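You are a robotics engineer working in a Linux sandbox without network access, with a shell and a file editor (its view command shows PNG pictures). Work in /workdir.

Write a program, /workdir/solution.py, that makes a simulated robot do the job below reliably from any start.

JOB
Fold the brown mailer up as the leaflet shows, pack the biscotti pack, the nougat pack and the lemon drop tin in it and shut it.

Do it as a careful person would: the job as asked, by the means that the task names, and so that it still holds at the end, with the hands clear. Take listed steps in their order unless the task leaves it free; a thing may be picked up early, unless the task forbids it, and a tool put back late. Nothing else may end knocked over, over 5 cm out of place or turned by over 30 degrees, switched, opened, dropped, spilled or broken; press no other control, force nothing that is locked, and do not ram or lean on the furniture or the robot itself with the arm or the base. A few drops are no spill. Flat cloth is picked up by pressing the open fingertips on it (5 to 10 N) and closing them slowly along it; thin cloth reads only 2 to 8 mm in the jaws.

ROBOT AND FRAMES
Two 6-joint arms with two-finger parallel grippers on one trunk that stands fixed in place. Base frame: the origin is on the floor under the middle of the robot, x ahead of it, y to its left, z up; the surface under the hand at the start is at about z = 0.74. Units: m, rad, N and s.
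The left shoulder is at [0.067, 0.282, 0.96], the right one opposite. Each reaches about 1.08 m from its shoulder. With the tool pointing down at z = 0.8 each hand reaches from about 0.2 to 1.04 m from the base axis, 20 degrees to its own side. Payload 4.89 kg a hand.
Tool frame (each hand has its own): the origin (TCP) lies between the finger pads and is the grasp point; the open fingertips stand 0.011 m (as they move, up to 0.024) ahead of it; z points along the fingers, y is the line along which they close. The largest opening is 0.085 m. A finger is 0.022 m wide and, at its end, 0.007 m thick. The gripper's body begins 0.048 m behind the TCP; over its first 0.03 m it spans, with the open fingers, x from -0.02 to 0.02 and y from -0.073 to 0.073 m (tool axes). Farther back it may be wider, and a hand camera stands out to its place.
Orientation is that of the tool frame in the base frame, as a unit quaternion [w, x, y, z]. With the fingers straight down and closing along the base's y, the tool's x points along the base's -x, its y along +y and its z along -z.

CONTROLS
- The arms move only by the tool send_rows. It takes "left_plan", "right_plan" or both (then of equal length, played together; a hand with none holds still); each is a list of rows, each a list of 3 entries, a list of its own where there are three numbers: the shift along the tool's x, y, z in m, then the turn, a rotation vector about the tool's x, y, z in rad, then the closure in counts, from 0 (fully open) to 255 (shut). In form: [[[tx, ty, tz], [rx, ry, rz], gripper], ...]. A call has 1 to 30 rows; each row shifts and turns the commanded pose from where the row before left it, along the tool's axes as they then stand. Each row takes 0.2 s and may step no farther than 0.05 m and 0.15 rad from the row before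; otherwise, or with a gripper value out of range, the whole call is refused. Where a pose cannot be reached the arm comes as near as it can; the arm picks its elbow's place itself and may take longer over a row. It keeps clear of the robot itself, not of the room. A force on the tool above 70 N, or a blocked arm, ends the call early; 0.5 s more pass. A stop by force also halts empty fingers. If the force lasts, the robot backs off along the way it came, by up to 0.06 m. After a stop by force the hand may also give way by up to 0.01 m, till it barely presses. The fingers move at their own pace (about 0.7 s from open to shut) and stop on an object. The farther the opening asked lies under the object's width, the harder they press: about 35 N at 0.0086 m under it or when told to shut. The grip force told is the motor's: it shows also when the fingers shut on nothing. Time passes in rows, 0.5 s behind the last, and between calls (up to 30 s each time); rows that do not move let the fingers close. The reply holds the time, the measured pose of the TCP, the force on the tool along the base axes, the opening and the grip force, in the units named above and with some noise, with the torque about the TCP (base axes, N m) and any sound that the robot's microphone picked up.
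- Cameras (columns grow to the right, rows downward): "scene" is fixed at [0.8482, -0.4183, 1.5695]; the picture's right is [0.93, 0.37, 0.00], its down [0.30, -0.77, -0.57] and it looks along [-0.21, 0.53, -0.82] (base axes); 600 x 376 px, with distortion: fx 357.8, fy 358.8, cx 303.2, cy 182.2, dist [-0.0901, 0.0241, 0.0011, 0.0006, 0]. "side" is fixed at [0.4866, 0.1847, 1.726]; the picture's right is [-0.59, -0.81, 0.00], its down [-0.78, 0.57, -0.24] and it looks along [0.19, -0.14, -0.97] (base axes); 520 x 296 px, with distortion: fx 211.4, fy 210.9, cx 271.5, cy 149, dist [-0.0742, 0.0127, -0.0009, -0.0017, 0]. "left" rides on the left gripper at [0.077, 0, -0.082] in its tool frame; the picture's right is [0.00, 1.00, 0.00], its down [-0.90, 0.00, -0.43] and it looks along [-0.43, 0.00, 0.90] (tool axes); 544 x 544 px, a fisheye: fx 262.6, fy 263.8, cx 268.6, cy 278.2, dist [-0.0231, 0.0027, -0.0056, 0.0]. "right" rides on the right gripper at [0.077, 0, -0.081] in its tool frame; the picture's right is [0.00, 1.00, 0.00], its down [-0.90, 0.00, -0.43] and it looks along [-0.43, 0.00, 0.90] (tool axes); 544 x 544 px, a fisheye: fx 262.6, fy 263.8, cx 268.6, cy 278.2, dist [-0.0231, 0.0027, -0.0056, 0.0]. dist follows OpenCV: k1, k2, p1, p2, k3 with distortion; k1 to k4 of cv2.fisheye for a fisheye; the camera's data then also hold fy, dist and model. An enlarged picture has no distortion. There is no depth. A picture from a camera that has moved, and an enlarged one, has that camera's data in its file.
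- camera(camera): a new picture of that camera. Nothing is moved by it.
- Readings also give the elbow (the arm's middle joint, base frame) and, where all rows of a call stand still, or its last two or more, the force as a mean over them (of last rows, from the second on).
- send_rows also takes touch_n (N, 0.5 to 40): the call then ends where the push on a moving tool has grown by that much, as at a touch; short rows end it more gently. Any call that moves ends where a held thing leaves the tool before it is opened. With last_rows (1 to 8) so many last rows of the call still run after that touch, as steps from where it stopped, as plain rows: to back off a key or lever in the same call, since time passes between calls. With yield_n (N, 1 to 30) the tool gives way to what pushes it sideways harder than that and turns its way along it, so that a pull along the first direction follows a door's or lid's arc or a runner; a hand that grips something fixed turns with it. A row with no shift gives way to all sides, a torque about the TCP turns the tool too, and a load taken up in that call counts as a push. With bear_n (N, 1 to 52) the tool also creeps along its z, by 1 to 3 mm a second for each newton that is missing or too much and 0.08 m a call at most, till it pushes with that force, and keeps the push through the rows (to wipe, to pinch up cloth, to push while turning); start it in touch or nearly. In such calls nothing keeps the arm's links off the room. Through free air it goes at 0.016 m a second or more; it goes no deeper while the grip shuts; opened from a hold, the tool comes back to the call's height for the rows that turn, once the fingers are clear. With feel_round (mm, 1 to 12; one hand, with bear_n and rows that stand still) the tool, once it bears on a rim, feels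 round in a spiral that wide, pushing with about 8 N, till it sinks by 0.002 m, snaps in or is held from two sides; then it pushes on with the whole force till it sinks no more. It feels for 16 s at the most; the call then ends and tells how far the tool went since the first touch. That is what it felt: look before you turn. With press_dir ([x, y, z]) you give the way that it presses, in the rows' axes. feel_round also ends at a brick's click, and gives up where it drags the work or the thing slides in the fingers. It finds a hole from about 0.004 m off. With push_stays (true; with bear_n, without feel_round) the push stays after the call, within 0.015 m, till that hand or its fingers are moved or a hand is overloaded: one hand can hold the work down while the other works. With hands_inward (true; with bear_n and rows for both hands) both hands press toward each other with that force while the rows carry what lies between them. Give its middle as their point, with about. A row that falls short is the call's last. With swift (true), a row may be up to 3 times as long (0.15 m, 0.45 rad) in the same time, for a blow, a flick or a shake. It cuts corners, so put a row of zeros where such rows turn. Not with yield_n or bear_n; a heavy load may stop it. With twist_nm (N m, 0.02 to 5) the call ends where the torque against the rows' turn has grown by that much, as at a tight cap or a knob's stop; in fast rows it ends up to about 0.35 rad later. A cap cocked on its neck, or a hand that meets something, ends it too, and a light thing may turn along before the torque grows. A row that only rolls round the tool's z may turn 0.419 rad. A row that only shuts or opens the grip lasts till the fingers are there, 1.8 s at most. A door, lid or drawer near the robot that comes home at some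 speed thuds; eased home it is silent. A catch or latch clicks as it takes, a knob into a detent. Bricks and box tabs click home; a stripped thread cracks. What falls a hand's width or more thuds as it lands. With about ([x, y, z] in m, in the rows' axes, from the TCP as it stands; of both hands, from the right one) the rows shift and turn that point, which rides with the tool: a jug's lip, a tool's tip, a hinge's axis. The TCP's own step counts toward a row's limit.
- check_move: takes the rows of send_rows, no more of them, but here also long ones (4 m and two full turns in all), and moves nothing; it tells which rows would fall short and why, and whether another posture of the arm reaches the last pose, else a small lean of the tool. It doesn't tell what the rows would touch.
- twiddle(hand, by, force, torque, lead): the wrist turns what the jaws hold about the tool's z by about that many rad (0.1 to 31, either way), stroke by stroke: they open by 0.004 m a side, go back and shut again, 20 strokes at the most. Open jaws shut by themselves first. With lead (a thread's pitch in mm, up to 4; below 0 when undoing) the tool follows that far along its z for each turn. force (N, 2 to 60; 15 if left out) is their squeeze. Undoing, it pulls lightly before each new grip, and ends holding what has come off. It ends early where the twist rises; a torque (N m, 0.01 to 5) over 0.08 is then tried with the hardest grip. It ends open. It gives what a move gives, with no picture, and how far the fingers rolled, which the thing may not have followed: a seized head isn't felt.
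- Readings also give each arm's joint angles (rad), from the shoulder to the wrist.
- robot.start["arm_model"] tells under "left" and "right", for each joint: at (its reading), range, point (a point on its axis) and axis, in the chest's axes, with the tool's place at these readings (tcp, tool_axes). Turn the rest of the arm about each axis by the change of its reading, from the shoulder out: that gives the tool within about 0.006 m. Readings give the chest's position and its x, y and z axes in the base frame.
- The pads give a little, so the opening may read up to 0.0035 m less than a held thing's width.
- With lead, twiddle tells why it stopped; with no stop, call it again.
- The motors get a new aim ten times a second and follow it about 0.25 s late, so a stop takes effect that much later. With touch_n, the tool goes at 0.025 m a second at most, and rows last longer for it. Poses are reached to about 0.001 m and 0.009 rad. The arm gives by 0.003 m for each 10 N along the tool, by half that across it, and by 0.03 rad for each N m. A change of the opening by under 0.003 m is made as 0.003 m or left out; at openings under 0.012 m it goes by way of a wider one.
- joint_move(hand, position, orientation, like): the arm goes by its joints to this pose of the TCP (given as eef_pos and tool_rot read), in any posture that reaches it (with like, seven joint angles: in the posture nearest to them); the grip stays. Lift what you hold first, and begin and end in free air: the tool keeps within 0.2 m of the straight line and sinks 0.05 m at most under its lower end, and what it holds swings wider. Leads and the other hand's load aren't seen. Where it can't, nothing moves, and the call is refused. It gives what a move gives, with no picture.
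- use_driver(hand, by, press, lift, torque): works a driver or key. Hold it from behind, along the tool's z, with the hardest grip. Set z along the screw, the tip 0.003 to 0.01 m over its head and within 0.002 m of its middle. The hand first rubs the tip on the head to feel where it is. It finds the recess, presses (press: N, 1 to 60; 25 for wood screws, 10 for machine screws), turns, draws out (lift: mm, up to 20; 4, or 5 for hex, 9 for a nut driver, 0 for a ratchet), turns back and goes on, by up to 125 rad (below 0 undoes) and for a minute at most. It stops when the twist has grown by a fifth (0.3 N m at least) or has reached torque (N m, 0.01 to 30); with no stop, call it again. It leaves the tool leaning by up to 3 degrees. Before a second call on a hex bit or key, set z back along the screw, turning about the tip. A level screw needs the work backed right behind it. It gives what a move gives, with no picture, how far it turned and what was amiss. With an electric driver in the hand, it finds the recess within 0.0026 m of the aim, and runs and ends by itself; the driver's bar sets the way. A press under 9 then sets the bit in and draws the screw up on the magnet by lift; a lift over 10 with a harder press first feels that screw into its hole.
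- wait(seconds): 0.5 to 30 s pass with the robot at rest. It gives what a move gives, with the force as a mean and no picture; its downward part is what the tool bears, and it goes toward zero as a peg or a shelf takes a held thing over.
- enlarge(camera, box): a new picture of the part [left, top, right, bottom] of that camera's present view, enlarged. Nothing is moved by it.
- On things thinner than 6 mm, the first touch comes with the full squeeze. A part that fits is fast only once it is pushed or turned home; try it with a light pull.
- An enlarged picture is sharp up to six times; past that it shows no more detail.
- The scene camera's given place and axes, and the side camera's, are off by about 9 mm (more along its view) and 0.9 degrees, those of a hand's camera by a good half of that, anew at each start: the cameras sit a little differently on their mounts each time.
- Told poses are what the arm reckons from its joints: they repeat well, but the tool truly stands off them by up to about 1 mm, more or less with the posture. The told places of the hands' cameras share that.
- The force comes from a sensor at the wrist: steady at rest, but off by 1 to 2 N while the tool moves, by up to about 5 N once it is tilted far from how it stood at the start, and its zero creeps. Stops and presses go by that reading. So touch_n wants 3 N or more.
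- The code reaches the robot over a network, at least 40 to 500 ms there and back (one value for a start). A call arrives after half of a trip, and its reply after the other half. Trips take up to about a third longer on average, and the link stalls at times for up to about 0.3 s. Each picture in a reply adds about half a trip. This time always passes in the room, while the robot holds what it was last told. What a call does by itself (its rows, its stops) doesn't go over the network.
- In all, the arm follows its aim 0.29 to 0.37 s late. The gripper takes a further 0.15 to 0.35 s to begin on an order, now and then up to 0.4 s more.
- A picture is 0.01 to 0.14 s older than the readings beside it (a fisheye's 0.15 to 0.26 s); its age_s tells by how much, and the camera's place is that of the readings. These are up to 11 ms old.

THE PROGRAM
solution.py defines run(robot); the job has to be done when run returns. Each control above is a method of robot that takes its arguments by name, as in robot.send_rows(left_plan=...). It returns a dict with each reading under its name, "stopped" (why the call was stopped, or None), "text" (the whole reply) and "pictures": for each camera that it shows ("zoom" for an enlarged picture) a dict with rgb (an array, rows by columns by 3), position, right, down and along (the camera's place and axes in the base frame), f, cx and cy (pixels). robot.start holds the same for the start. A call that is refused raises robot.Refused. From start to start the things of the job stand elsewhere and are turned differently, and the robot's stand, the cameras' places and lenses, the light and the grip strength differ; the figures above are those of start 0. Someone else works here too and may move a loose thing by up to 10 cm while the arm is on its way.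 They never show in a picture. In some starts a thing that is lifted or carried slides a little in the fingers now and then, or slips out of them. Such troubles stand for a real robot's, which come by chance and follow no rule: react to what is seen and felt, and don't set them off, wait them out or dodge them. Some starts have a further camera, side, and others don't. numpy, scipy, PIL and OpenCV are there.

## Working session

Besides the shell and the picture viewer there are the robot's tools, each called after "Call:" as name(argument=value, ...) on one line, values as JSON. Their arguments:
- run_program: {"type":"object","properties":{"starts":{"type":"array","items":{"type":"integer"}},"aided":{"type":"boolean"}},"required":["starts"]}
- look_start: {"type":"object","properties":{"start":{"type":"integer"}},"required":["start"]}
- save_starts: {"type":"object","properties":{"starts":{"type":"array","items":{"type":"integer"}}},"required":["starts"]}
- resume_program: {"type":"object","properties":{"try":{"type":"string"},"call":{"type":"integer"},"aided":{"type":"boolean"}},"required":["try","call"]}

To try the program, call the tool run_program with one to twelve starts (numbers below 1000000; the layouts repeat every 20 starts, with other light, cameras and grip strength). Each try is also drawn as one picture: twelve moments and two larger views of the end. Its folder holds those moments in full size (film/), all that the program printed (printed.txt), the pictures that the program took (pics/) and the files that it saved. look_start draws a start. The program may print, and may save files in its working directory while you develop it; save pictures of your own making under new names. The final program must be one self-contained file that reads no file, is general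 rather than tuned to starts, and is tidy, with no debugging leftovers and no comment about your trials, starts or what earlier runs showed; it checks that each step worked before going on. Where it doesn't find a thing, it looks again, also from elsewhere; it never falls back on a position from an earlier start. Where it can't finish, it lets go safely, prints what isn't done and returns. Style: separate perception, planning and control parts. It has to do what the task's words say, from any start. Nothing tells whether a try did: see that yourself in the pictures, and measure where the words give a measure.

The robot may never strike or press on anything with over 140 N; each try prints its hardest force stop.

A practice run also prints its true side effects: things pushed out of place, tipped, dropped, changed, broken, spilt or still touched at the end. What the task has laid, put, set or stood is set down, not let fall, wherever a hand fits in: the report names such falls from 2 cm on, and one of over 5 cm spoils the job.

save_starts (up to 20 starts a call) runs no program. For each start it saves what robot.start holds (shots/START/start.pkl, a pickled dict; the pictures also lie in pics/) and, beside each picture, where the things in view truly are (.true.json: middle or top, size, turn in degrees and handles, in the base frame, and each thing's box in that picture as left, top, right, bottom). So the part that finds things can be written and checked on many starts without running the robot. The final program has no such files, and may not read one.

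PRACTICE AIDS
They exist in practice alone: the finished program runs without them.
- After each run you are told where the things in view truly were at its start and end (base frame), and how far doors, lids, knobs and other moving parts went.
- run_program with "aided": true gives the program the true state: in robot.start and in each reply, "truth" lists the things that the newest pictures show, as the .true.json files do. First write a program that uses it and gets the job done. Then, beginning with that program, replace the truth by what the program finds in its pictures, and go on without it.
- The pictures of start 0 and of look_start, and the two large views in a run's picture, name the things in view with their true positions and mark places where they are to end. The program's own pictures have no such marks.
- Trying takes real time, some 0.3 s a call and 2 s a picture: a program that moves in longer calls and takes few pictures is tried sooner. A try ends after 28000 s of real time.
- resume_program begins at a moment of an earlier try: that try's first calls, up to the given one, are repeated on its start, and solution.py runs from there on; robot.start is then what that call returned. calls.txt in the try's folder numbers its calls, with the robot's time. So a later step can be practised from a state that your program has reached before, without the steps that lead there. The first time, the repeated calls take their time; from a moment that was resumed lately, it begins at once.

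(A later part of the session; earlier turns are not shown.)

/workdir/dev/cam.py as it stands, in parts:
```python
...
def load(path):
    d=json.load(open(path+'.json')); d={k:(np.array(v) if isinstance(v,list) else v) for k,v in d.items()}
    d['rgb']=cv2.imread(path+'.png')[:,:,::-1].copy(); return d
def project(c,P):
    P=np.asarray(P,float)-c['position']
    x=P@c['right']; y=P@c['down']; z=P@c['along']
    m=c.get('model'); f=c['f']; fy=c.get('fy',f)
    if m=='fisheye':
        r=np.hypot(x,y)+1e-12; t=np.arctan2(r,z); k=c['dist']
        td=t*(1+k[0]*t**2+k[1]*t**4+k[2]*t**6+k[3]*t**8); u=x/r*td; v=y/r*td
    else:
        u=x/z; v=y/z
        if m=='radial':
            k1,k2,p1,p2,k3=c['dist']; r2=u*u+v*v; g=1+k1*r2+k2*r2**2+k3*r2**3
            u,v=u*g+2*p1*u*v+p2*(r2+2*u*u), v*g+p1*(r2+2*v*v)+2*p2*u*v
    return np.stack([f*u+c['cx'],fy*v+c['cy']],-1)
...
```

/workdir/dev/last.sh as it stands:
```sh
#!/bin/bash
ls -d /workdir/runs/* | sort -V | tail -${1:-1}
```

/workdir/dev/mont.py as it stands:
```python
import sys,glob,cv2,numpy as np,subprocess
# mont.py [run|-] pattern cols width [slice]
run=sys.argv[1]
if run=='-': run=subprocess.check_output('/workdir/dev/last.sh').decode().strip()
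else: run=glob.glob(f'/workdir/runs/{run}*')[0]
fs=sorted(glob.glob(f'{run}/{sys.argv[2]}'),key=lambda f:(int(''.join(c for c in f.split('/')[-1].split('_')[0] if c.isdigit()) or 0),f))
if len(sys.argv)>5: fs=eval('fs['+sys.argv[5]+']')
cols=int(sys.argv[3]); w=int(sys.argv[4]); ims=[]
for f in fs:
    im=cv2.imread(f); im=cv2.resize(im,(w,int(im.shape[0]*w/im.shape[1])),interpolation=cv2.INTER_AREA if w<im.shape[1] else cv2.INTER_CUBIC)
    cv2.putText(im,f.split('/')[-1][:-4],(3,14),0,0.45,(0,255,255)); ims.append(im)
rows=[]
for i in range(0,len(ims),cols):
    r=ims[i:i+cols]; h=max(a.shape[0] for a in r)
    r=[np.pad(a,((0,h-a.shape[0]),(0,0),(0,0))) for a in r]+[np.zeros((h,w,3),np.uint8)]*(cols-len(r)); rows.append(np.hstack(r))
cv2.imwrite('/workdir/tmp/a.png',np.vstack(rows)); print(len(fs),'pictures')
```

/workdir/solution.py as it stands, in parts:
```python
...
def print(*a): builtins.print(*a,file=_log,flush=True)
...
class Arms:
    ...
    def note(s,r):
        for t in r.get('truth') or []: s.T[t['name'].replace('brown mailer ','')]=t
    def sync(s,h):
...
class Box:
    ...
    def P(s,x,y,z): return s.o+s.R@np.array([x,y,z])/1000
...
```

```bash
cd /workdir
cat > dev/core.py <<'EOF'
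import numpy as np
import cv2
from scipy.spatial.transform import Rotation

LEFT, RIGHT = "left", "right"
HANDS = (LEFT, RIGHT)
X, Y, Z = np.eye(3)
OPEN, SHUT = 85.0, 0.0


def unit(v):
    v = np.asarray(v, float)
    return v / np.linalg.norm(v)


def sin(deg):
    return np.sin(np.radians(deg))


def cos(deg):
    return np.cos(np.radians(deg))


def turn(axis, deg):
    return Rotation.from_rotvec(unit(axis) * np.radians(deg)).as_matrix()


def wrap(deg, period=360.0):
    return (deg + period / 2) % period - period / 2


def other(hand):
    return RIGHT if hand == LEFT else LEFT


def axes(fingers, camera):
    """Tool axes with z along `fingers` and x (the camera's side) nearest to `camera`."""
    z = unit(fingers)
    x = unit(np.asarray(camera, float) - z * np.dot(camera, z))
    return np.column_stack([x, np.cross(z, x), z])


def leaning(toward, deg):
    """Direction of fingers that point down while the hand leans toward a side."""
    return -cos(deg) * Z - sin(deg) * unit(toward)


def tip_ahead(opening):
    """How far the fingertips stand ahead of the TCP at this opening."""
    return 11.0 + 0.935 * (np.sqrt(57.1 ** 2 - (opening / 2 - 4.9) ** 2) - 43.0)


class Pose:
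    """TCP place (mm), tool axes and jaw opening (mm) in the base frame."""

    def __init__(self, p, R, opening):
        self.p, self.R, self.opening = np.array(p, float), np.array(R, float), float(opening)

    def shifted(self, by):
        return Pose(self.p + by, self.R, self.opening)

    def opened(self, opening):
        return Pose(self.p, self.R, opening)

    def tip(self):
        return self.p + self.R[:, 2] * tip_ahead(self.opening)


class Frame:
    """An upright frame on the table."""

    def __init__(self, origin, yaw):
        self.origin, self.yaw, self.R = np.array(origin, float), float(yaw), turn(Z, yaw)

    def point(self, p):
        return self.origin + np.asarray(p, float) @ self.R.T

    def local(self, p):
        return (np.asarray(p, float) - self.origin) @ self.R

    def pose(self, at, R, opening=SHUT, finger=(0, 0, 0)):
        """The pose that puts a spot of the hand (tool axes, from between the fingertips) at a place."""
        R = self.R @ R
        return Pose(self.point(at) - R @ (np.array(finger, float) + [0, 0, tip_ahead(opening)]), R, opening)


class Arms:
    """Turns absolute poses into rows and keeps track of the commanded poses."""

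    def __init__(self, robot):
        self.robot, self.reply = robot, robot.start
        self.aim = {}
        for hand in HANDS:
            self.aim[hand] = self.measured(hand)
            self.aim[hand].opening = SHUT if self.opening(hand) < 3 else min(OPEN, self.opening(hand))

    def measured(self, hand):
        w, x, y, z = self.reply[hand + "_tool_rot"]
        return Pose(np.array(self.reply[hand + "_eef_pos"]) * 1000, Rotation.from_quat([x, y, z, w]).as_matrix(),
                    self.opening(hand))

    def opening(self, hand):
        return self.reply[hand + "_opening"] * 1000

    def force(self, hand):
        return np.array(self.reply[hand + "_contact_force"])

    def resync(self, hand):
        self.aim[hand] = self.measured(hand).opened(self.aim[hand].opening)

    @staticmethod
    def between(a, b, step, swing):
        rv = Rotation.from_matrix(a.R.T @ b.R).as_rotvec()
        n = max(1, int(np.ceil(max(np.linalg.norm(b.p - a.p) / step, np.linalg.norm(rv) / swing))))
        return [Pose(a.p + (b.p - a.p) * k / n, a.R @ Rotation.from_rotvec(rv * k / n).as_matrix(), b.opening)
                for k in range(1, n + 1)]

    def track(self, hand, way, step, swing):
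        poses = [self.aim[hand]]
        for pose in [way] if isinstance(way, Pose) else way:
            poses += self.between(poses[-1], pose, step, swing)
        return poses

    @staticmethod
    def rows(poses):
        return [[(a.R.T @ (b.p - a.p) / 1000).tolist(), Rotation.from_matrix(a.R.T @ b.R).as_rotvec().tolist(),
                 int(round(255 * (1 - np.clip(b.opening / OPEN, 0, 1))))] for a, b in zip(poses, poses[1:])]

    def move(self, ways, step=40.0, swing=0.14, **options):
        """Moves one or both hands through their poses; tells whether they got to the end."""
        tracks = {hand: self.track(hand, way, step, swing) for hand, way in ways.items()}
        length = max(len(t) for t in tracks.values())
        for t in tracks.values():
            t += [t[-1]] * (length - len(t))
        for k in range(0, length - 1, 30):
            parts = {hand: t[k:k + 31] for hand, t in tracks.items()}
            self.reply = self.robot.send_rows(**{h + "_plan": self.rows(t) for h, t in parts.items()}, **options)
            for hand, part in parts.items():
                self.aim[hand] = part[-1]
                if self.reply["stopped"]:
                    self.resync(hand)
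            if self.reply["stopped"]:
                return False
        return True

    def go(self, hand, way, **options):
        return self.move({hand: way}, **options)

    def shift(self, hand, by, **options):
        return self.go(hand, self.aim[hand].shifted(by), **options)

    def grip(self, hand, opening):
        return self.go(hand, self.aim[hand].opened(opening))

    def touch(self, hand, by, newton=3.0):
        """Moves slowly until the hand meets something; tells whether it did."""
        return not self.shift(hand, by, touch_n=newton)

    def press(self, hand, force):
        """The shift of the aim with which a touching hand exerts this force."""
        R = self.aim[hand].R
        return R @ (np.array([0.15, 0.15, 0.3]) * (R.T @ force))

    def bear(self, hand, by, direction, newton, rows):
        """Shifts the hand while it keeps pushing along a direction."""
        a = self.aim[hand]
        poses = [a.shifted(np.asarray(by) * k / rows) for k in range(rows + 1)]
        self.reply = self.robot.send_rows(**{hand + "_plan": self.rows(poses)}, bear_n=newton, push_stays=True,
                                          press_dir=(a.R.T @ unit(direction)).tolist())
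        self.resync(hand)
EOF
cat > dev/dbg.py <<'EOF'

# ---- DEBUG ----
np.set_printoptions(precision=1, suppress=True, linewidth=220)
_log = open('log.txt', 'w')
def log(*a): print(*a, file=_log, flush=True)
SHORT = {'left': 'L', 'right': 'R', 'front': 'f', 'back': 'b', 'ear': 'E', 'wall': '', 'outer': 'out', 'inner': 'in', 'top': 'top', 'lid': 'lid', 'wing': 'W', 'tuck': 'tuck', 'flap': ''}
class Spy:
    def __init__(s, robot):
        s.r = robot; s.T = {}; s.n = 0; s.start = robot.start; s.Refused = robot.Refused; s.seen = set(); s.note(robot.start)
    def note(s, r):
        if r.get('truth'):
            s.seen = set()
            for t in r['truth']:
                n = t['name'].replace('brown mailer ', ''); s.T[n] = t; s.seen.add(n)
    def __getattr__(s, name):
        def f(**k):
            r = getattr(s.r, name)(**k); s.n += 1; s.note(r)
            if r.get('stopped') and 'as much as' not in r['stopped']: log('  STOP', s.n, r['stopped'][:200])
            for line in r.get('text', '').split('\n'):
                if any(w in line for w in ('sound', 'heard', 'short', 'click')) and line != r.get('stopped'): log('  NOTE', s.n, line[:200])
            return r
        return f
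    def frame(s):
        t = s.T['brown mailer']; return Frame([t['centre'][0] * 1000, t['centre'][1] * 1000, 740], t['yaw'])
    def angles(s):
        return ' '.join(''.join(SHORT[w] for w in n.split()) + f"={t['now']:.0f}" for n, t in sorted(s.T.items()) if 'now' in t and abs(t['now']) > 1.5 and n in s.seen)
    def snap(s, cam='scene', size=300, z=40):
        c = s.cams[cam] if hasattr(s, 'cams') else None
        if c is None: return s.camera(camera=cam)
        p = s.frame().point([0, 20, z]) / 1000 - c['position']; d = p @ c['along']
        u, v = c['f'] * (p @ c['right']) / d + c['cx'], c['f'] * (p @ c['down']) / d + c['cy']; w = c['f'] * size / 1000 / d
        H, W = c['rgb'].shape[:2]
        return s.enlarge(camera=cam, box=[int(max(0, u - w)), int(max(0, v - w * .62)), int(min(W, u + w)), int(min(H, v + w * .62))])
def spy(robot):
    S = Spy(robot); P = robot.start.get('pictures') or {}
    S.cams = {c: (P[c] if c in P else S.camera(camera=c)['pictures'][c]) for c in ('scene', 'side')}
    return S
def show(arms, B, tag, hand=None):
    S = arms.robot; out = f'{S.n:3d} {tag:10s}'
    for h in ([hand, other(hand)] if hand else []):
        out += f" {h[0].upper()}"
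        if h == hand: out += f"{B.local(arms.measured(h).tip())} w{arms.opening(h):.0f} "
        out += f"F{B.R.T @ arms.force(h)}"
    if 'brown mailer' in S.T:
        f = S.frame(); t = S.T['brown mailer']
        out += f" box{B.local(f.origin)[:2].round()} {wrap(f.yaw - B.yaw):.0f}" + (f" tilt{t['tilt']}" if t['tilt'] else '') + ('' if 'brown mailer' in S.seen else '?')
    log(out, '|', S.angles())
EOF
cat > dev/fold.py <<'EOF'


HALF_X, HALF_Y, CARD, WALL = 98.2, 54.0, 2.8, 57.7
SIDE = {LEFT: -1.0, RIGHT: 1.0}


class Crease:
    """A fold line with the direction in which its panel lies when flat and the one to which it rises."""

    def __init__(self, origin, out, up=Z):
        self.origin, self.out, self.up = np.array(origin, float), unit(out), unit(up)

    def along(self, deg):
        return cos(deg) * self.out + sin(deg) * self.up

    def behind(self, deg):
        return sin(deg) * self.out - cos(deg) * self.up

    def at(self, deg, radius, off=0.0):
        return self.origin + radius * self.along(deg) + off * self.behind(deg)


def pad(R, opening, toward):
    """The middle of the tip of that finger's pad which stands on the given side."""
    return np.array([0, np.sign(R[:, 1] @ toward) * opening / 2, 0])


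def corner(R, toward):
    """The spot of the shut fingertips that stands out most toward a direction."""
    d = R.T @ unit(toward)
    return np.array([11 * np.clip(d[0] * 6, -1, 1), 5 * np.clip(d[1] * 6, -1, 1), 0])


def hold(arms, hand, box, at, R, newton, opening=SHUT):
    low = corner(R, -Z) * [1, opening == SHUT, 0]
    arms.go(hand, [box.pose([*at, 90], R, opening, low), box.pose([*at, 10], R, opening, low)])
    arms.touch(hand, -14 * Z, 4)
    arms.shift(hand, arms.press(hand, -newton * Z) - 0.6 * Z, step=3)


def let_go(arms, hand, up=90):
    a, m = arms.aim[hand], arms.measured(hand)
    arms.go(hand, [Pose(m.p + 4 * Z, a.R, a.opening)], step=5)
    arms.shift(hand, up * Z)


def lift_edge(arms, hand, box, crease, length, newton, camera, stages, opening=OPEN):
    R = axes(leaning(crease.out, 8), camera)
    finger = pad(R, opening, crease.out)
    start = crease.at(0, length + 6) * [1, 1, 0]
    arms.go(hand, [box.pose(start + 70 * Z, R, opening, finger), box.pose(start + 7 * Z, R, opening, finger)])
    arms.touch(hand, -14 * Z)
    arms.shift(hand, box.R @ (0.2 * Z - 3 * crease.out))
    arms.bear(hand, np.zeros(3), box.R @ -crease.out, newton, 5)
    show(arms, box, 'edge', hand)
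    for a, b in zip((0,) + stages, stages):
        by = crease.at(b, length) - crease.at(a, length)
        arms.bear(hand, box.R @ by, box.R @ -crease.along((a + b) / 2), newton, int(max(3, np.linalg.norm(by) / 5)))
        show(arms, box, f'lift{b}', hand)
    arms.shift(hand, box.R @ crease.along(stages[-1]) * 25, step=8)
    arms.resync(hand)
EOF
cat > dev/mk.sh <<'EOF'
#!/bin/bash
cd /workdir; cat dev/core.py dev/fold.py dev/dbg.py - > solution.py
EOF
chmod +x dev/mk.sh; dev/mk.sh <<'EOF'
def run(robot):
    S = spy(robot); A = Arms(S); B = S.frame()
    for g in (70, 50, 30, 15, 0):
        A.grip(LEFT, g); log(g, A.opening(LEFT))
    # one-hand turn and drag
    R = axes(-Z, -Y)
    hold(A, RIGHT, B, (160, 0), R, 14, OPEN); show(A, B, 'held', RIGHT)
    rel = (B.local(A.aim[RIGHT].p), B.R.T @ A.aim[RIGHT].R)
    for k, (d, a) in enumerate([((-40, 0), 0), ((-60, -10), 15), ((-60, -10), 4)]):
        F = Frame(B.origin + [*d, 0], B.yaw + a)
        A.go(RIGHT, Pose(F.point(rel[0]), F.R @ rel[1], OPEN), step=10, swing=0.05); show(A, F, 'drag', RIGHT)
    let_go(A, RIGHT); B = S.frame(); S.snap('side')
    hold(A, LEFT, B, (0, 15), axes(leaning([-1, -0.6, 0], 40), [1, -1, 0]), 25); show(A, B, 'held', LEFT)
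    back = Crease([0, HALF_Y, CARD / 2], Y)
    lift_edge(A, RIGHT, B, back, 213.7, 6, X, (4, 10, 20, 32, 46, 62))
    show(A, B, 'free', RIGHT); S.snap(); S.snap('side'); show(A, B, 'free', RIGHT)
EOF
```

```text
(no output)
```

Call:
run_program(starts=[18], aided=true)

```text
start 18: the program ran to its end; ended at 47 s after 30 calls; force stops 0; side effects: treat box is still touched; picture: runs/014_start18/film.png
truly, at the start (base frame, m): brown mailer middle [0.635, -0.072, 0.741], turned -94.0 degrees; biscotti pack middle [0.548, 0.277, 0.751], turned -170.0 degrees; brown mailer inside top [0.639, -0.072, 0.743], turned -94.0 degrees; nougat pack middle [0.763, 0.211, 0.749], turned 21.0 degrees; lemon drop tin middle [0.506, -0.341, 0.75], turned -153.0 degrees; brown mailer left inner wall middle [0.648, 0.119, 0.741], turned to 0.0 degrees (shut 90.0, open 0.0); brown mailer left wall top middle [0.646, 0.088, 0.741], turned to 0.0 degrees (shut 90.0, open 0.0); brown mailer right front ear middle [0.545, -0.185, 0.741], turned to -0.0 degrees (shut 90.0, open 0.0); brown mailer left front ear middle [0.561, 0.052, 0.741], turned to -0.0 degrees (shut 90.0, open 0.0); brown mailer left outer wall middle [0.643, 0.055, 0.741], turned to -0.0 degrees (shut 90.0, open 0.0); brown mailer right outer wall middle [0.626, -0.199, 0.741], turned to -0.0 degrees (shut 90.0, open 0.0); brown mailer right wall top middle [0.624, -0.231, 0.741], turned to 0.0 degrees (shut 90.0, open 0.0); brown mailer front wall middle [0.552, -0.066, 0.741], turned to 0.0 degrees (shut 90.0, open 0.0); brown mailer right inner wall middle [0.622, -0.263, 0.741], turned to 0.0 degrees (shut 90.0, open 0.0); brown mailer left back ear middle [0.724, 0.041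, 0.741], turned to 0.0 degrees (shut 90.0, open 0.0); brown mailer right back ear middle [0.708, -0.196, 0.741], turned to 0.0 degrees (shut 90.0, open 0.0)
truly, at the end (base frame, m): brown mailer middle [0.588, -0.08, 0.741], turned -97.0 degrees; biscotti pack middle [0.548, 0.277, 0.751], turned -170.0 degrees; brown mailer inside top [0.592, -0.081, 0.743], turned -97.0 degrees; nougat pack middle [0.763, 0.211, 0.749], turned 21.0 degrees; lemon drop tin middle [0.506, -0.341, 0.75], turned -153.0 degrees; brown mailer back wall middle [0.671, -0.091, 0.742], turned to 0.3 degrees (shut 90.0, open 0.0); brown mailer front wall middle [0.506, -0.07, 0.742], turned to 0.0 degrees (shut 90.0, open 0.0); brown mailer left outer wall middle [0.604, 0.046, 0.742], turned to 0.0 degrees (shut 90.0, open 0.0); brown mailer left back ear middle [0.684, 0.027, 0.742], turned to 0.0 degrees (shut 90.0, open 0.0); brown mailer right outer wall middle [0.572, -0.207, 0.742], turned to 0.0 degrees (shut 90.0, open 0.0); brown mailer right back ear middle [0.654, -0.208, 0.742], turned to 0.0 degrees (shut 90.0, open 0.0); brown mailer left front ear middle [0.522, 0.048, 0.742], turned to 0.0 degrees (shut 90.0, open 0.0); brown mailer lid middle [0.751, -0.101, 0.742], turned to -0.5 degrees (shut 90.0, open 0.0); brown mailer left wall top middle [0.608, 0.078, 0.742], turned to 0.0 degrees (shut 90.0, open 0.0); brown mailer right front ear middle [0.492, -0.188, 0.742], turned to 0.0 degrees (shut 90.0, open 0.0); brown mailer right wall top middle [0.568, -0.239, 0.742], turned to 0.0 degrees (shut 90.0, open 0.0)
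truly, parts that move: brown mailer left inner wall turns from 90 (shut) to 0 (open) degrees: 0 at the start, 0 to 0 on the way, 0 at the end; brown mailer left wall top turns from 90 (shut) to 0 (open) degrees: 0 at the start, 0 to 0 on the way, 0 at the end; brown mailer right front ear turns from 90 (shut) to 0 (open) degrees: -0 at the start, -0 to -0 on the way, 0 at the end; brown mailer left front ear turns from 90 (shut) to 0 (open) degrees: -0 at the start, -0 to -0 on the way, 0 at the end; brown mailer left outer wall turns from 90 (shut) to 0 (open) degrees: -0 at the start, -0 to -0 on the way, 0 at the end; brown mailer right outer wall turns from 90 (shut) to 0 (open) degrees: -0 at the start, -0 to -0 on the way, 0 at the end; brown mailer right wall top turns from 90 (shut) to 0 (open) degrees: 0 at the start, 0 to 0 on the way, 0 at the end; brown mailer front wall turns from 90 (shut) to 0 (open) degrees: 0 at the start, 0 to 0 on the way, 0 at the end
```

```bash
cd /workdir; cat $(dev/last.sh)/log.txt; python3 dev/mont.py - 'pics/*zoom.png' 3 500
```

```text
70 70.4
50 50.4
30 30.4
15 15.2
0 0.0
  8 held       R[160.2   0.5   2.5] w86 F[ 0.3 -2.5 11.7] LF[-0.4 -0.3  0. ] box[0. 0.] 0 | 
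  9 drag       R[160.    1.4   2.2] w86 F[ 0.2  3.8 10.3] LF[-0.5 -0.2  0.1] box[-1. 10.] -2 | 
 10 drag       R[159.   -0.7   2.2] w86 F[-2.8 -2.7 12.2] LF[-0.5  0.2 -0.1] box[-1. 27.] -11 | 
 11 drag       R[160.2   1.6   2. ] w86 F[-0.5  4.   9.1] LF[-0.3 -0.3 -0.1] box[-1. 22.] -7 | 
 17 held       L[ 8.3 13.   5.6] w0 F[-3.4 -2.9 12.6] RF[-0.3  0.3 -0.2] box[0. 0.] 0 | 
 21 edge       R[ -0.3 225.3   6.5] w85 F[-0.1  3.3 -0.1] LF[-0.2 -2.3  3.1] box[ 0. -1.] 0 | 
 22 lift4      R[ -0.2 222.7  20.7] w85 F[ 0.   3.1 -0.4] LF[-0.1 -2.5  2.9] box[ 0. -3.] 0 | b=2 lid=2
 23 lift10     R[ -0.  217.7  42.5] w85 F[-0.5  2.6 -0.4] LF[ 0.  -2.7  3. ] box[-0. -5.] 0 | b=6 lid=5
 24 lift20     R[ -0.  202.5  77.3] w85 F[ 0.2  0.7 -0.5] LF[ 0.2 -1.9  2.8] box[-0. -8.] 0 | 
 25 lift32     R[  0.3 168.3 110.1] w85 F[-0.2  0.5 -0.4] LF[ 0.1 -2.1  2.9] box[-0. -8.] 0 | 
 26 lift46     R[ -0.2 119.  137. ] w85 F[-0.4  1.2 -0.1] LF[ 0.  -1.8  3. ] box[-0. -8.] 0 | 
 27 lift62     R[ -0.3  56.6 152.6] w85 F[-0.1  0.7 -0.2] LF[ 0.2 -1.7  2.6] box[-0. -8.] 0 | 
 28 free       R[ -0.1  67.3 173.9] w85 F[-0.7  0.6 -0.4] LF[ 0.3 -1.7  2.8] box[-0. -8.] 0 | 
 30 free       R[ -0.1  67.3 173.9] w85 F[-0.7  0.6 -0.4] LF[ 0.3 -1.7  2.8] box[-0. -8.] 0 | 
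3 pictures
```

View /workdir/tmp/a.png

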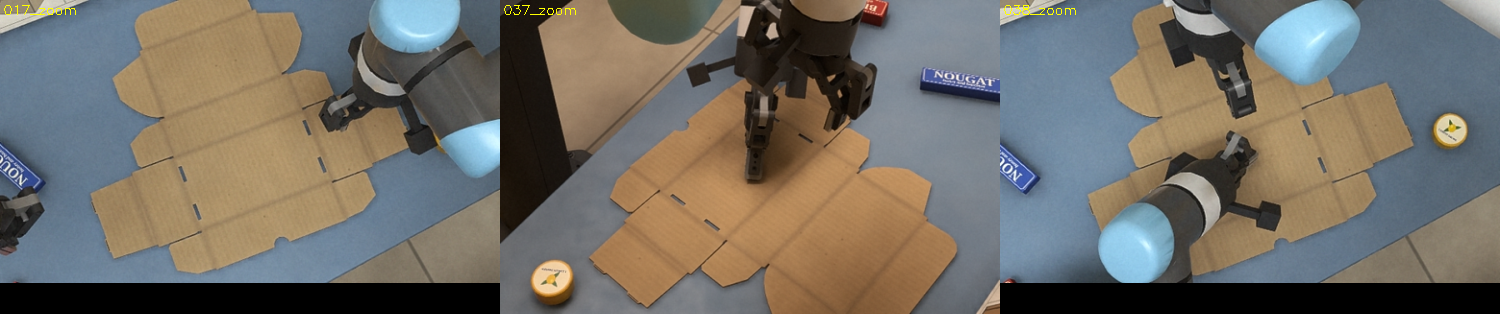

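```bash
cd /workdir; ls; ls runs | tail -5; wc -l dev/*.py; cat dev/mk.sh
```

```text
dev
pics
runs
shots
solution.py
start0
tmp
010_start14
011_start14
012_start14
013_start14
014_start18
   71 dev/base.py
   23 dev/cam.py
  170 dev/core.py
   47 dev/dbg.py
   61 dev/fold.py
   16 dev/mont.py
  388 total
#!/bin/bash
cd /workdir; cat dev/core.py dev/fold.py dev/dbg.py - > solution.py
```

```bash
cd /workdir; cat dev/core.py dev/fold.py dev/dbg.py
```

```text
import numpy as np
import cv2
from scipy.spatial.transform import Rotation

LEFT, RIGHT = "left", "right"
HANDS = (LEFT, RIGHT)
X, Y, Z = np.eye(3)
OPEN, SHUT = 85.0, 0.0


def unit(v):
    v = np.asarray(v, float)
    return v / np.linalg.norm(v)


def sin(deg):
    return np.sin(np.radians(deg))


def cos(deg):
    return np.cos(np.radians(deg))


def turn(axis, deg):
    return Rotation.from_rotvec(unit(axis) * np.radians(deg)).as_matrix()


def wrap(deg, period=360.0):
    return (deg + period / 2) % period - period / 2


def other(hand):
    return RIGHT if hand == LEFT else LEFT


def axes(fingers, camera):
    """Tool axes with z along `fingers` and x (the camera's side) nearest to `camera`."""
    z = unit(fingers)
    x = unit(np.asarray(camera, float) - z * np.dot(camera, z))
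    return np.column_stack([x, np.cross(z, x), z])


def leaning(toward, deg):
    """Direction of fingers that point down while the hand leans toward a side."""
    return -cos(deg) * Z - sin(deg) * unit(toward)


def tip_ahead(opening):
    """How far the fingertips stand ahead of the TCP at this opening."""
    return 11.0 + 0.935 * (np.sqrt(57.1 ** 2 - (opening / 2 - 4.9) ** 2) - 43.0)


class Pose:
    """TCP place (mm), tool axes and jaw opening (mm) in the base frame."""

    def __init__(self, p, R, opening):
        self.p, self.R, self.opening = np.array(p, float), np.array(R, float), float(opening)

    def shifted(self, by):
        return Pose(self.p + by, self.R, self.opening)

    def opened(self, opening):
        return Pose(self.p, self.R, opening)

    def tip(self):
        return self.p + self.R[:, 2] * tip_ahead(self.opening)


class Frame:
    """An upright frame on the table."""

    def __init__(self, origin, yaw):
        self.origin, self.yaw, self.R = np.array(origin, float), float(yaw), turn(Z, yaw)

    def point(self, p):
        return self.origin + np.asarray(p, float) @ self.R.T

    def local(self, p):
        return (np.asarray(p, float) - self.origin) @ self.R

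    def pose(self, at, R, opening=SHUT, finger=(0, 0, 0)):
        """The pose that puts a spot of the hand (tool axes, from between the fingertips) at a place."""
        R = self.R @ R
        return Pose(self.point(at) - R @ (np.array(finger, float) + [0, 0, tip_ahead(opening)]), R, opening)


class Arms:
    """Turns absolute poses into rows and keeps track of the commanded poses."""

    def __init__(self, robot):
        self.robot, self.reply = robot, robot.start
        self.aim = {}
        for hand in HANDS:
            self.aim[hand] = self.measured(hand)
            self.aim[hand].opening = SHUT if self.opening(hand) < 3 else min(OPEN, self.opening(hand))

    def measured(self, hand):
        w, x, y, z = self.reply[hand + "_tool_rot"]
        return Pose(np.array(self.reply[hand + "_eef_pos"]) * 1000, Rotation.from_quat([x, y, z, w]).as_matrix(),
                    self.opening(hand))

    def opening(self, hand):
        return self.reply[hand + "_opening"] * 1000

    def force(self, hand):
        return np.array(self.reply[hand + "_contact_force"])

    def resync(self, hand):
        self.aim[hand] = self.measured(hand).opened(self.aim[hand].opening)

    @staticmethod
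    def between(a, b, step, swing):
        rv = Rotation.from_matrix(a.R.T @ b.R).as_rotvec()
        n = max(1, int(np.ceil(max(np.linalg.norm(b.p - a.p) / step, np.linalg.norm(rv) / swing))))
        return [Pose(a.p + (b.p - a.p) * k / n, a.R @ Rotation.from_rotvec(rv * k / n).as_matrix(), b.opening)
                for k in range(1, n + 1)]

    def track(self, hand, way, step, swing):
        poses = [self.aim[hand]]
        for pose in [way] if isinstance(way, Pose) else way:
            poses += self.between(poses[-1], pose, step, swing)
        return poses

    @staticmethod
    def rows(poses):
        return [[(a.R.T @ (b.p - a.p) / 1000).tolist(), Rotation.from_matrix(a.R.T @ b.R).as_rotvec().tolist(),
                 int(round(255 * (1 - np.clip(b.opening / OPEN, 0, 1))))] for a, b in zip(poses, poses[1:])]

    def move(self, ways, step=40.0, swing=0.14, **options):
        """Moves one or both hands through their poses; tells whether they got to the end."""
        tracks = {hand: self.track(hand, way, step, swing) for hand, way in ways.items()}
        length = max(len(t) for t in tracks.values())
        for t in tracks.values():
            t += [t[-1]] * (length - len(t))
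        for k in range(0, length - 1, 30):
            parts = {hand: t[k:k + 31] for hand, t in tracks.items()}
            self.reply = self.robot.send_rows(**{h + "_plan": self.rows(t) for h, t in parts.items()}, **options)
            for hand, part in parts.items():
                self.aim[hand] = part[-1]
                if self.reply["stopped"]:
                    self.resync(hand)
            if self.reply["stopped"]:
                return False
        return True

    def go(self, hand, way, **options):
        return self.move({hand: way}, **options)

    def shift(self, hand, by, **options):
        return self.go(hand, self.aim[hand].shifted(by), **options)

    def grip(self, hand, opening):
        return self.go(hand, self.aim[hand].opened(opening))

    def touch(self, hand, by, newton=3.0):
        """Moves slowly until the hand meets something; tells whether it did."""
        return not self.shift(hand, by, touch_n=newton)

    def press(self, hand, force):
        """The shift of the aim with which a touching hand exerts this force."""
        R = self.aim[hand].R
        return R @ (np.array([0.15, 0.15, 0.3]) * (R.T @ force))

    def bear(self, hand, by, direction, newton, rows):
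        """Shifts the hand while it keeps pushing along a direction."""
        a = self.aim[hand]
        poses = [a.shifted(np.asarray(by) * k / rows) for k in range(rows + 1)]
        self.reply = self.robot.send_rows(**{hand + "_plan": self.rows(poses)}, bear_n=newton, push_stays=True,
                                          press_dir=(a.R.T @ unit(direction)).tolist())
        self.resync(hand)


HALF_X, HALF_Y, CARD, WALL = 98.2, 54.0, 2.8, 57.7
SIDE = {LEFT: -1.0, RIGHT: 1.0}


class Crease:
    """A fold line with the direction in which its panel lies when flat and the one to which it rises."""

    def __init__(self, origin, out, up=Z):
        self.origin, self.out, self.up = np.array(origin, float), unit(out), unit(up)

    def along(self, deg):
        return cos(deg) * self.out + sin(deg) * self.up

    def behind(self, deg):
        return sin(deg) * self.out - cos(deg) * self.up

    def at(self, deg, radius, off=0.0):
        return self.origin + radius * self.along(deg) + off * self.behind(deg)


def pad(R, opening, toward):
    """The middle of the tip of that finger's pad which stands on the given side."""
    return np.array([0, np.sign(R[:, 1] @ toward) * opening / 2, 0])


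def corner(R, toward):
    """The spot of the shut fingertips that stands out most toward a direction."""
    d = R.T @ unit(toward)
    return np.array([11 * np.clip(d[0] * 6, -1, 1), 5 * np.clip(d[1] * 6, -1, 1), 0])


def hold(arms, hand, box, at, R, newton, opening=SHUT):
    low = corner(R, -Z) * [1, opening == SHUT, 0]
    arms.go(hand, [box.pose([*at, 90], R, opening, low), box.pose([*at, 10], R, opening, low)])
    arms.touch(hand, -14 * Z, 4)
    arms.shift(hand, arms.press(hand, -newton * Z) - 0.6 * Z, step=3)


def let_go(arms, hand, up=90):
    a, m = arms.aim[hand], arms.measured(hand)
    arms.go(hand, [Pose(m.p + 4 * Z, a.R, a.opening)], step=5)
    arms.shift(hand, up * Z)


def lift_edge(arms, hand, box, crease, length, newton, camera, stages, opening=OPEN):
    R = axes(leaning(crease.out, 8), camera)
    finger = pad(R, opening, crease.out)
    start = crease.at(0, length + 6) * [1, 1, 0]
    arms.go(hand, [box.pose(start + 70 * Z, R, opening, finger), box.pose(start + 7 * Z, R, opening, finger)])
    arms.touch(hand, -14 * Z)
    arms.shift(hand, box.R @ (0.2 * Z - 3 * crease.out))
    arms.bear(hand, np.zeros(3), box.R @ -crease.out, newton, 5)
    show(arms, box, 'edge', hand)
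    for a, b in zip((0,) + stages, stages):
        by = crease.at(b, length) - crease.at(a, length)
        arms.bear(hand, box.R @ by, box.R @ -crease.along((a + b) / 2), newton, int(max(3, np.linalg.norm(by) / 5)))
        show(arms, box, f'lift{b}', hand)
    arms.shift(hand, box.R @ crease.along(stages[-1]) * 25, step=8)
    arms.resync(hand)

# ---- DEBUG ----
np.set_printoptions(precision=1, suppress=True, linewidth=220)
_log = open('log.txt', 'w')
def log(*a): print(*a, file=_log, flush=True)
SHORT = {'left': 'L', 'right': 'R', 'front': 'f', 'back': 'b', 'ear': 'E', 'wall': '', 'outer': 'out', 'inner': 'in', 'top': 'top', 'lid': 'lid', 'wing': 'W', 'tuck': 'tuck', 'flap': ''}
class Spy:
    def __init__(s, robot):
        s.r = robot; s.T = {}; s.n = 0; s.start = robot.start; s.Refused = robot.Refused; s.seen = set(); s.note(robot.start)
    def note(s, r):
        if r.get('truth'):
            s.seen = set()
            for t in r['truth']:
                n = t['name'].replace('brown mailer ', ''); s.T[n] = t; s.seen.add(n)
    def __getattr__(s, name):
        def f(**k):
            r = getattr(s.r, name)(**k); s.n += 1; s.note(r)
            if r.get('stopped') and 'as much as' not in r['stopped']: log('  STOP', s.n, r['stopped'][:200])
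            for line in r.get('text', '').split('\n'):
                if any(w in line for w in ('sound', 'heard', 'short', 'click')) and line != r.get('stopped'): log('  NOTE', s.n, line[:200])
            return r
        return f
    def frame(s):
        t = s.T['brown mailer']; return Frame([t['centre'][0] * 1000, t['centre'][1] * 1000, 740], t['yaw'])
    def angles(s):
        return ' '.join(''.join(SHORT[w] for w in n.split()) + f"={t['now']:.0f}" for n, t in sorted(s.T.items()) if 'now' in t and abs(t['now']) > 1.5 and n in s.seen)
    def snap(s, cam='scene', size=300, z=40):
        c = s.cams[cam] if hasattr(s, 'cams') else None
        if c is None: return s.camera(camera=cam)
        p = s.frame().point([0, 20, z]) / 1000 - c['position']; d = p @ c['along']
        u, v = c['f'] * (p @ c['right']) / d + c['cx'], c['f'] * (p @ c['down']) / d + c['cy']; w = c['f'] * size / 1000 / d
        H, W = c['rgb'].shape[:2]
        return s.enlarge(camera=cam, box=[int(max(0, u - w)), int(max(0, v - w * .62)), int(min(W, u + w)), int(min(H, v + w * .62))])
def spy(robot):
    S = Spy(robot); P = robot.start.get('pictures') or {}
    S.cams = {c: (P[c] if c in P else S.camera(camera=c)['pictures'][c]) for c in ('scene', 'side')}
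    return S
def show(arms, B, tag, hand=None):
    S = arms.robot; out = f'{S.n:3d} {tag:10s}'
    for h in ([hand, other(hand)] if hand else []):
        out += f" {h[0].upper()}"
        if h == hand: out += f"{B.local(arms.measured(h).tip())} w{arms.opening(h):.0f} "
        out += f"F{B.R.T @ arms.force(h)}"
    if 'brown mailer' in S.T:
        f = S.frame(); t = S.T['brown mailer']
        out += f" box{B.local(f.origin)[:2].round()} {wrap(f.yaw - B.yaw):.0f}" + (f" tilt{t['tilt']}" if t['tilt'] else '') + ('' if 'brown mailer' in S.seen else '?')
    log(out, '|', S.angles())
```

View /workdir/start0/pics/000_scene.png

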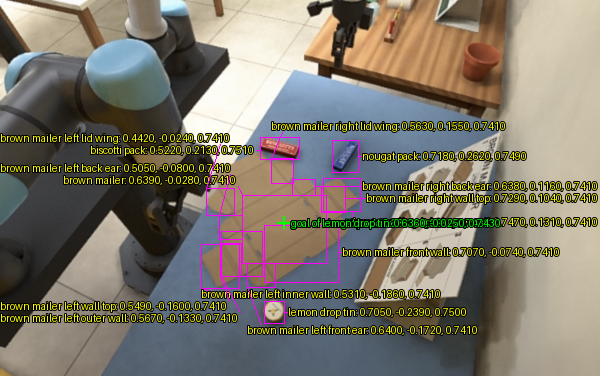

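```bash
cd /workdir; python3 - <<'E'
import json
t=json.load(open('shots/18/pics/000_scene.true.json'))
t=t if isinstance(t,list) else t.get('truth',t)
for x in (t if isinstance(t,list) else [t]): print(json.dumps(x)[:330])
E
cat dev/cam.py; ls tmp | head -50; sed -n '/^def run/,$p' solution.py
```

```text
{"time_s": 0.0, "things": [{"name": "brown mailer", "centre": [0.635, -0.072, 0.741], "size": [0.196, 0.108, 0.003], "yaw": -94.0, "tilt": 0, "foot_top_z": [0.74, 0.743], "box": [286, 202, 367, 272]}, {"name": "biscotti pack", "centre": [0.548, 0.277, 0.751], "size": [0.115, 0.038, 0.022], "yaw": -170.0, "tilt": 0, "foot_top_z":
import numpy as np, cv2, json
def load(path):
    d=json.load(open(path+'.json')); d={k:(np.array(v) if isinstance(v,list) else v) for k,v in d.items()}
    d['rgb']=cv2.imread(path+'.png')[:,:,::-1].copy(); return d
def project(c,P):
    P=np.asarray(P,float)-c['position']
    x=P@c['right']; y=P@c['down']; z=P@c['along']
    m=c.get('model'); f=c['f']; fy=c.get('fy',f)
    if m=='fisheye':
        r=np.hypot(x,y)+1e-12; t=np.arctan2(r,z); k=c['dist']
        td=t*(1+k[0]*t**2+k[1]*t**4+k[2]*t**6+k[3]*t**8); u=x/r*td; v=y/r*td
    else:
        u=x/z; v=y/z
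        if m=='radial':
            k1,k2,p1,p2,k3=c['dist']; r2=u*u+v*v; g=1+k1*r2+k2*r2**2+k3*r2**3
            u,v=u*g+2*p1*u*v+p2*(r2+2*u*u), v*g+p1*(r2+2*v*v)+2*p2*u*v
    return np.stack([f*u+c['cx'],fy*v+c['cy']],-1)
def rect(c,o,yaw,xr,yr,res,z=0.743):
    xs=np.arange(xr[0],xr[1],res); ys=np.arange(yr[1],yr[0],-res)
    X,Y=np.meshgrid(xs,ys); a=np.radians(yaw)
    P=np.stack([o[0]+X*np.cos(a)-Y*np.sin(a),o[1]+X*np.sin(a)+Y*np.cos(a),np.full_like(X,z)],-1)
    uv=project(c,P).astype(np.float32)
    return cv2.remap(c['rgb'],uv[...,0],uv[...,1],cv2.INTER_CUBIC)
a.png
m0.png
m1.png
r012.png
r014.png
def run(robot):
    S = spy(robot); A = Arms(S); B = S.frame()
    for g in (70, 50, 30, 15, 0):
        A.grip(LEFT, g); log(g, A.opening(LEFT))
    # one-hand turn and drag
    R = axes(-Z, -Y)
    hold(A, RIGHT, B, (160, 0), R, 14, OPEN); show(A, B, 'held', RIGHT)
    rel = (B.local(A.aim[RIGHT].p), B.R.T @ A.aim[RIGHT].R)
    for k, (d, a) in enumerate([((-40, 0), 0), ((-60, -10), 15), ((-60, -10), 4)]):
        F = Frame(B.origin + [*d, 0], B.yaw + a)
        A.go(RIGHT, Pose(F.point(rel[0]), F.R @ rel[1], OPEN), step=10, swing=0.05); show(A, F, 'drag', RIGHT)
    let_go(A, RIGHT); B = S.frame(); S.snap('side')
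    hold(A, LEFT, B, (0, 15), axes(leaning([-1, -0.6, 0], 40), [1, -1, 0]), 25); show(A, B, 'held', LEFT)
    back = Crease([0, HALF_Y, CARD / 2], Y)
    lift_edge(A, RIGHT, B, back, 213.7, 6, X, (4, 10, 20, 32, 46, 62))
    show(A, B, 'free', RIGHT); S.snap(); S.snap('side'); show(A, B, 'free', RIGHT)
```

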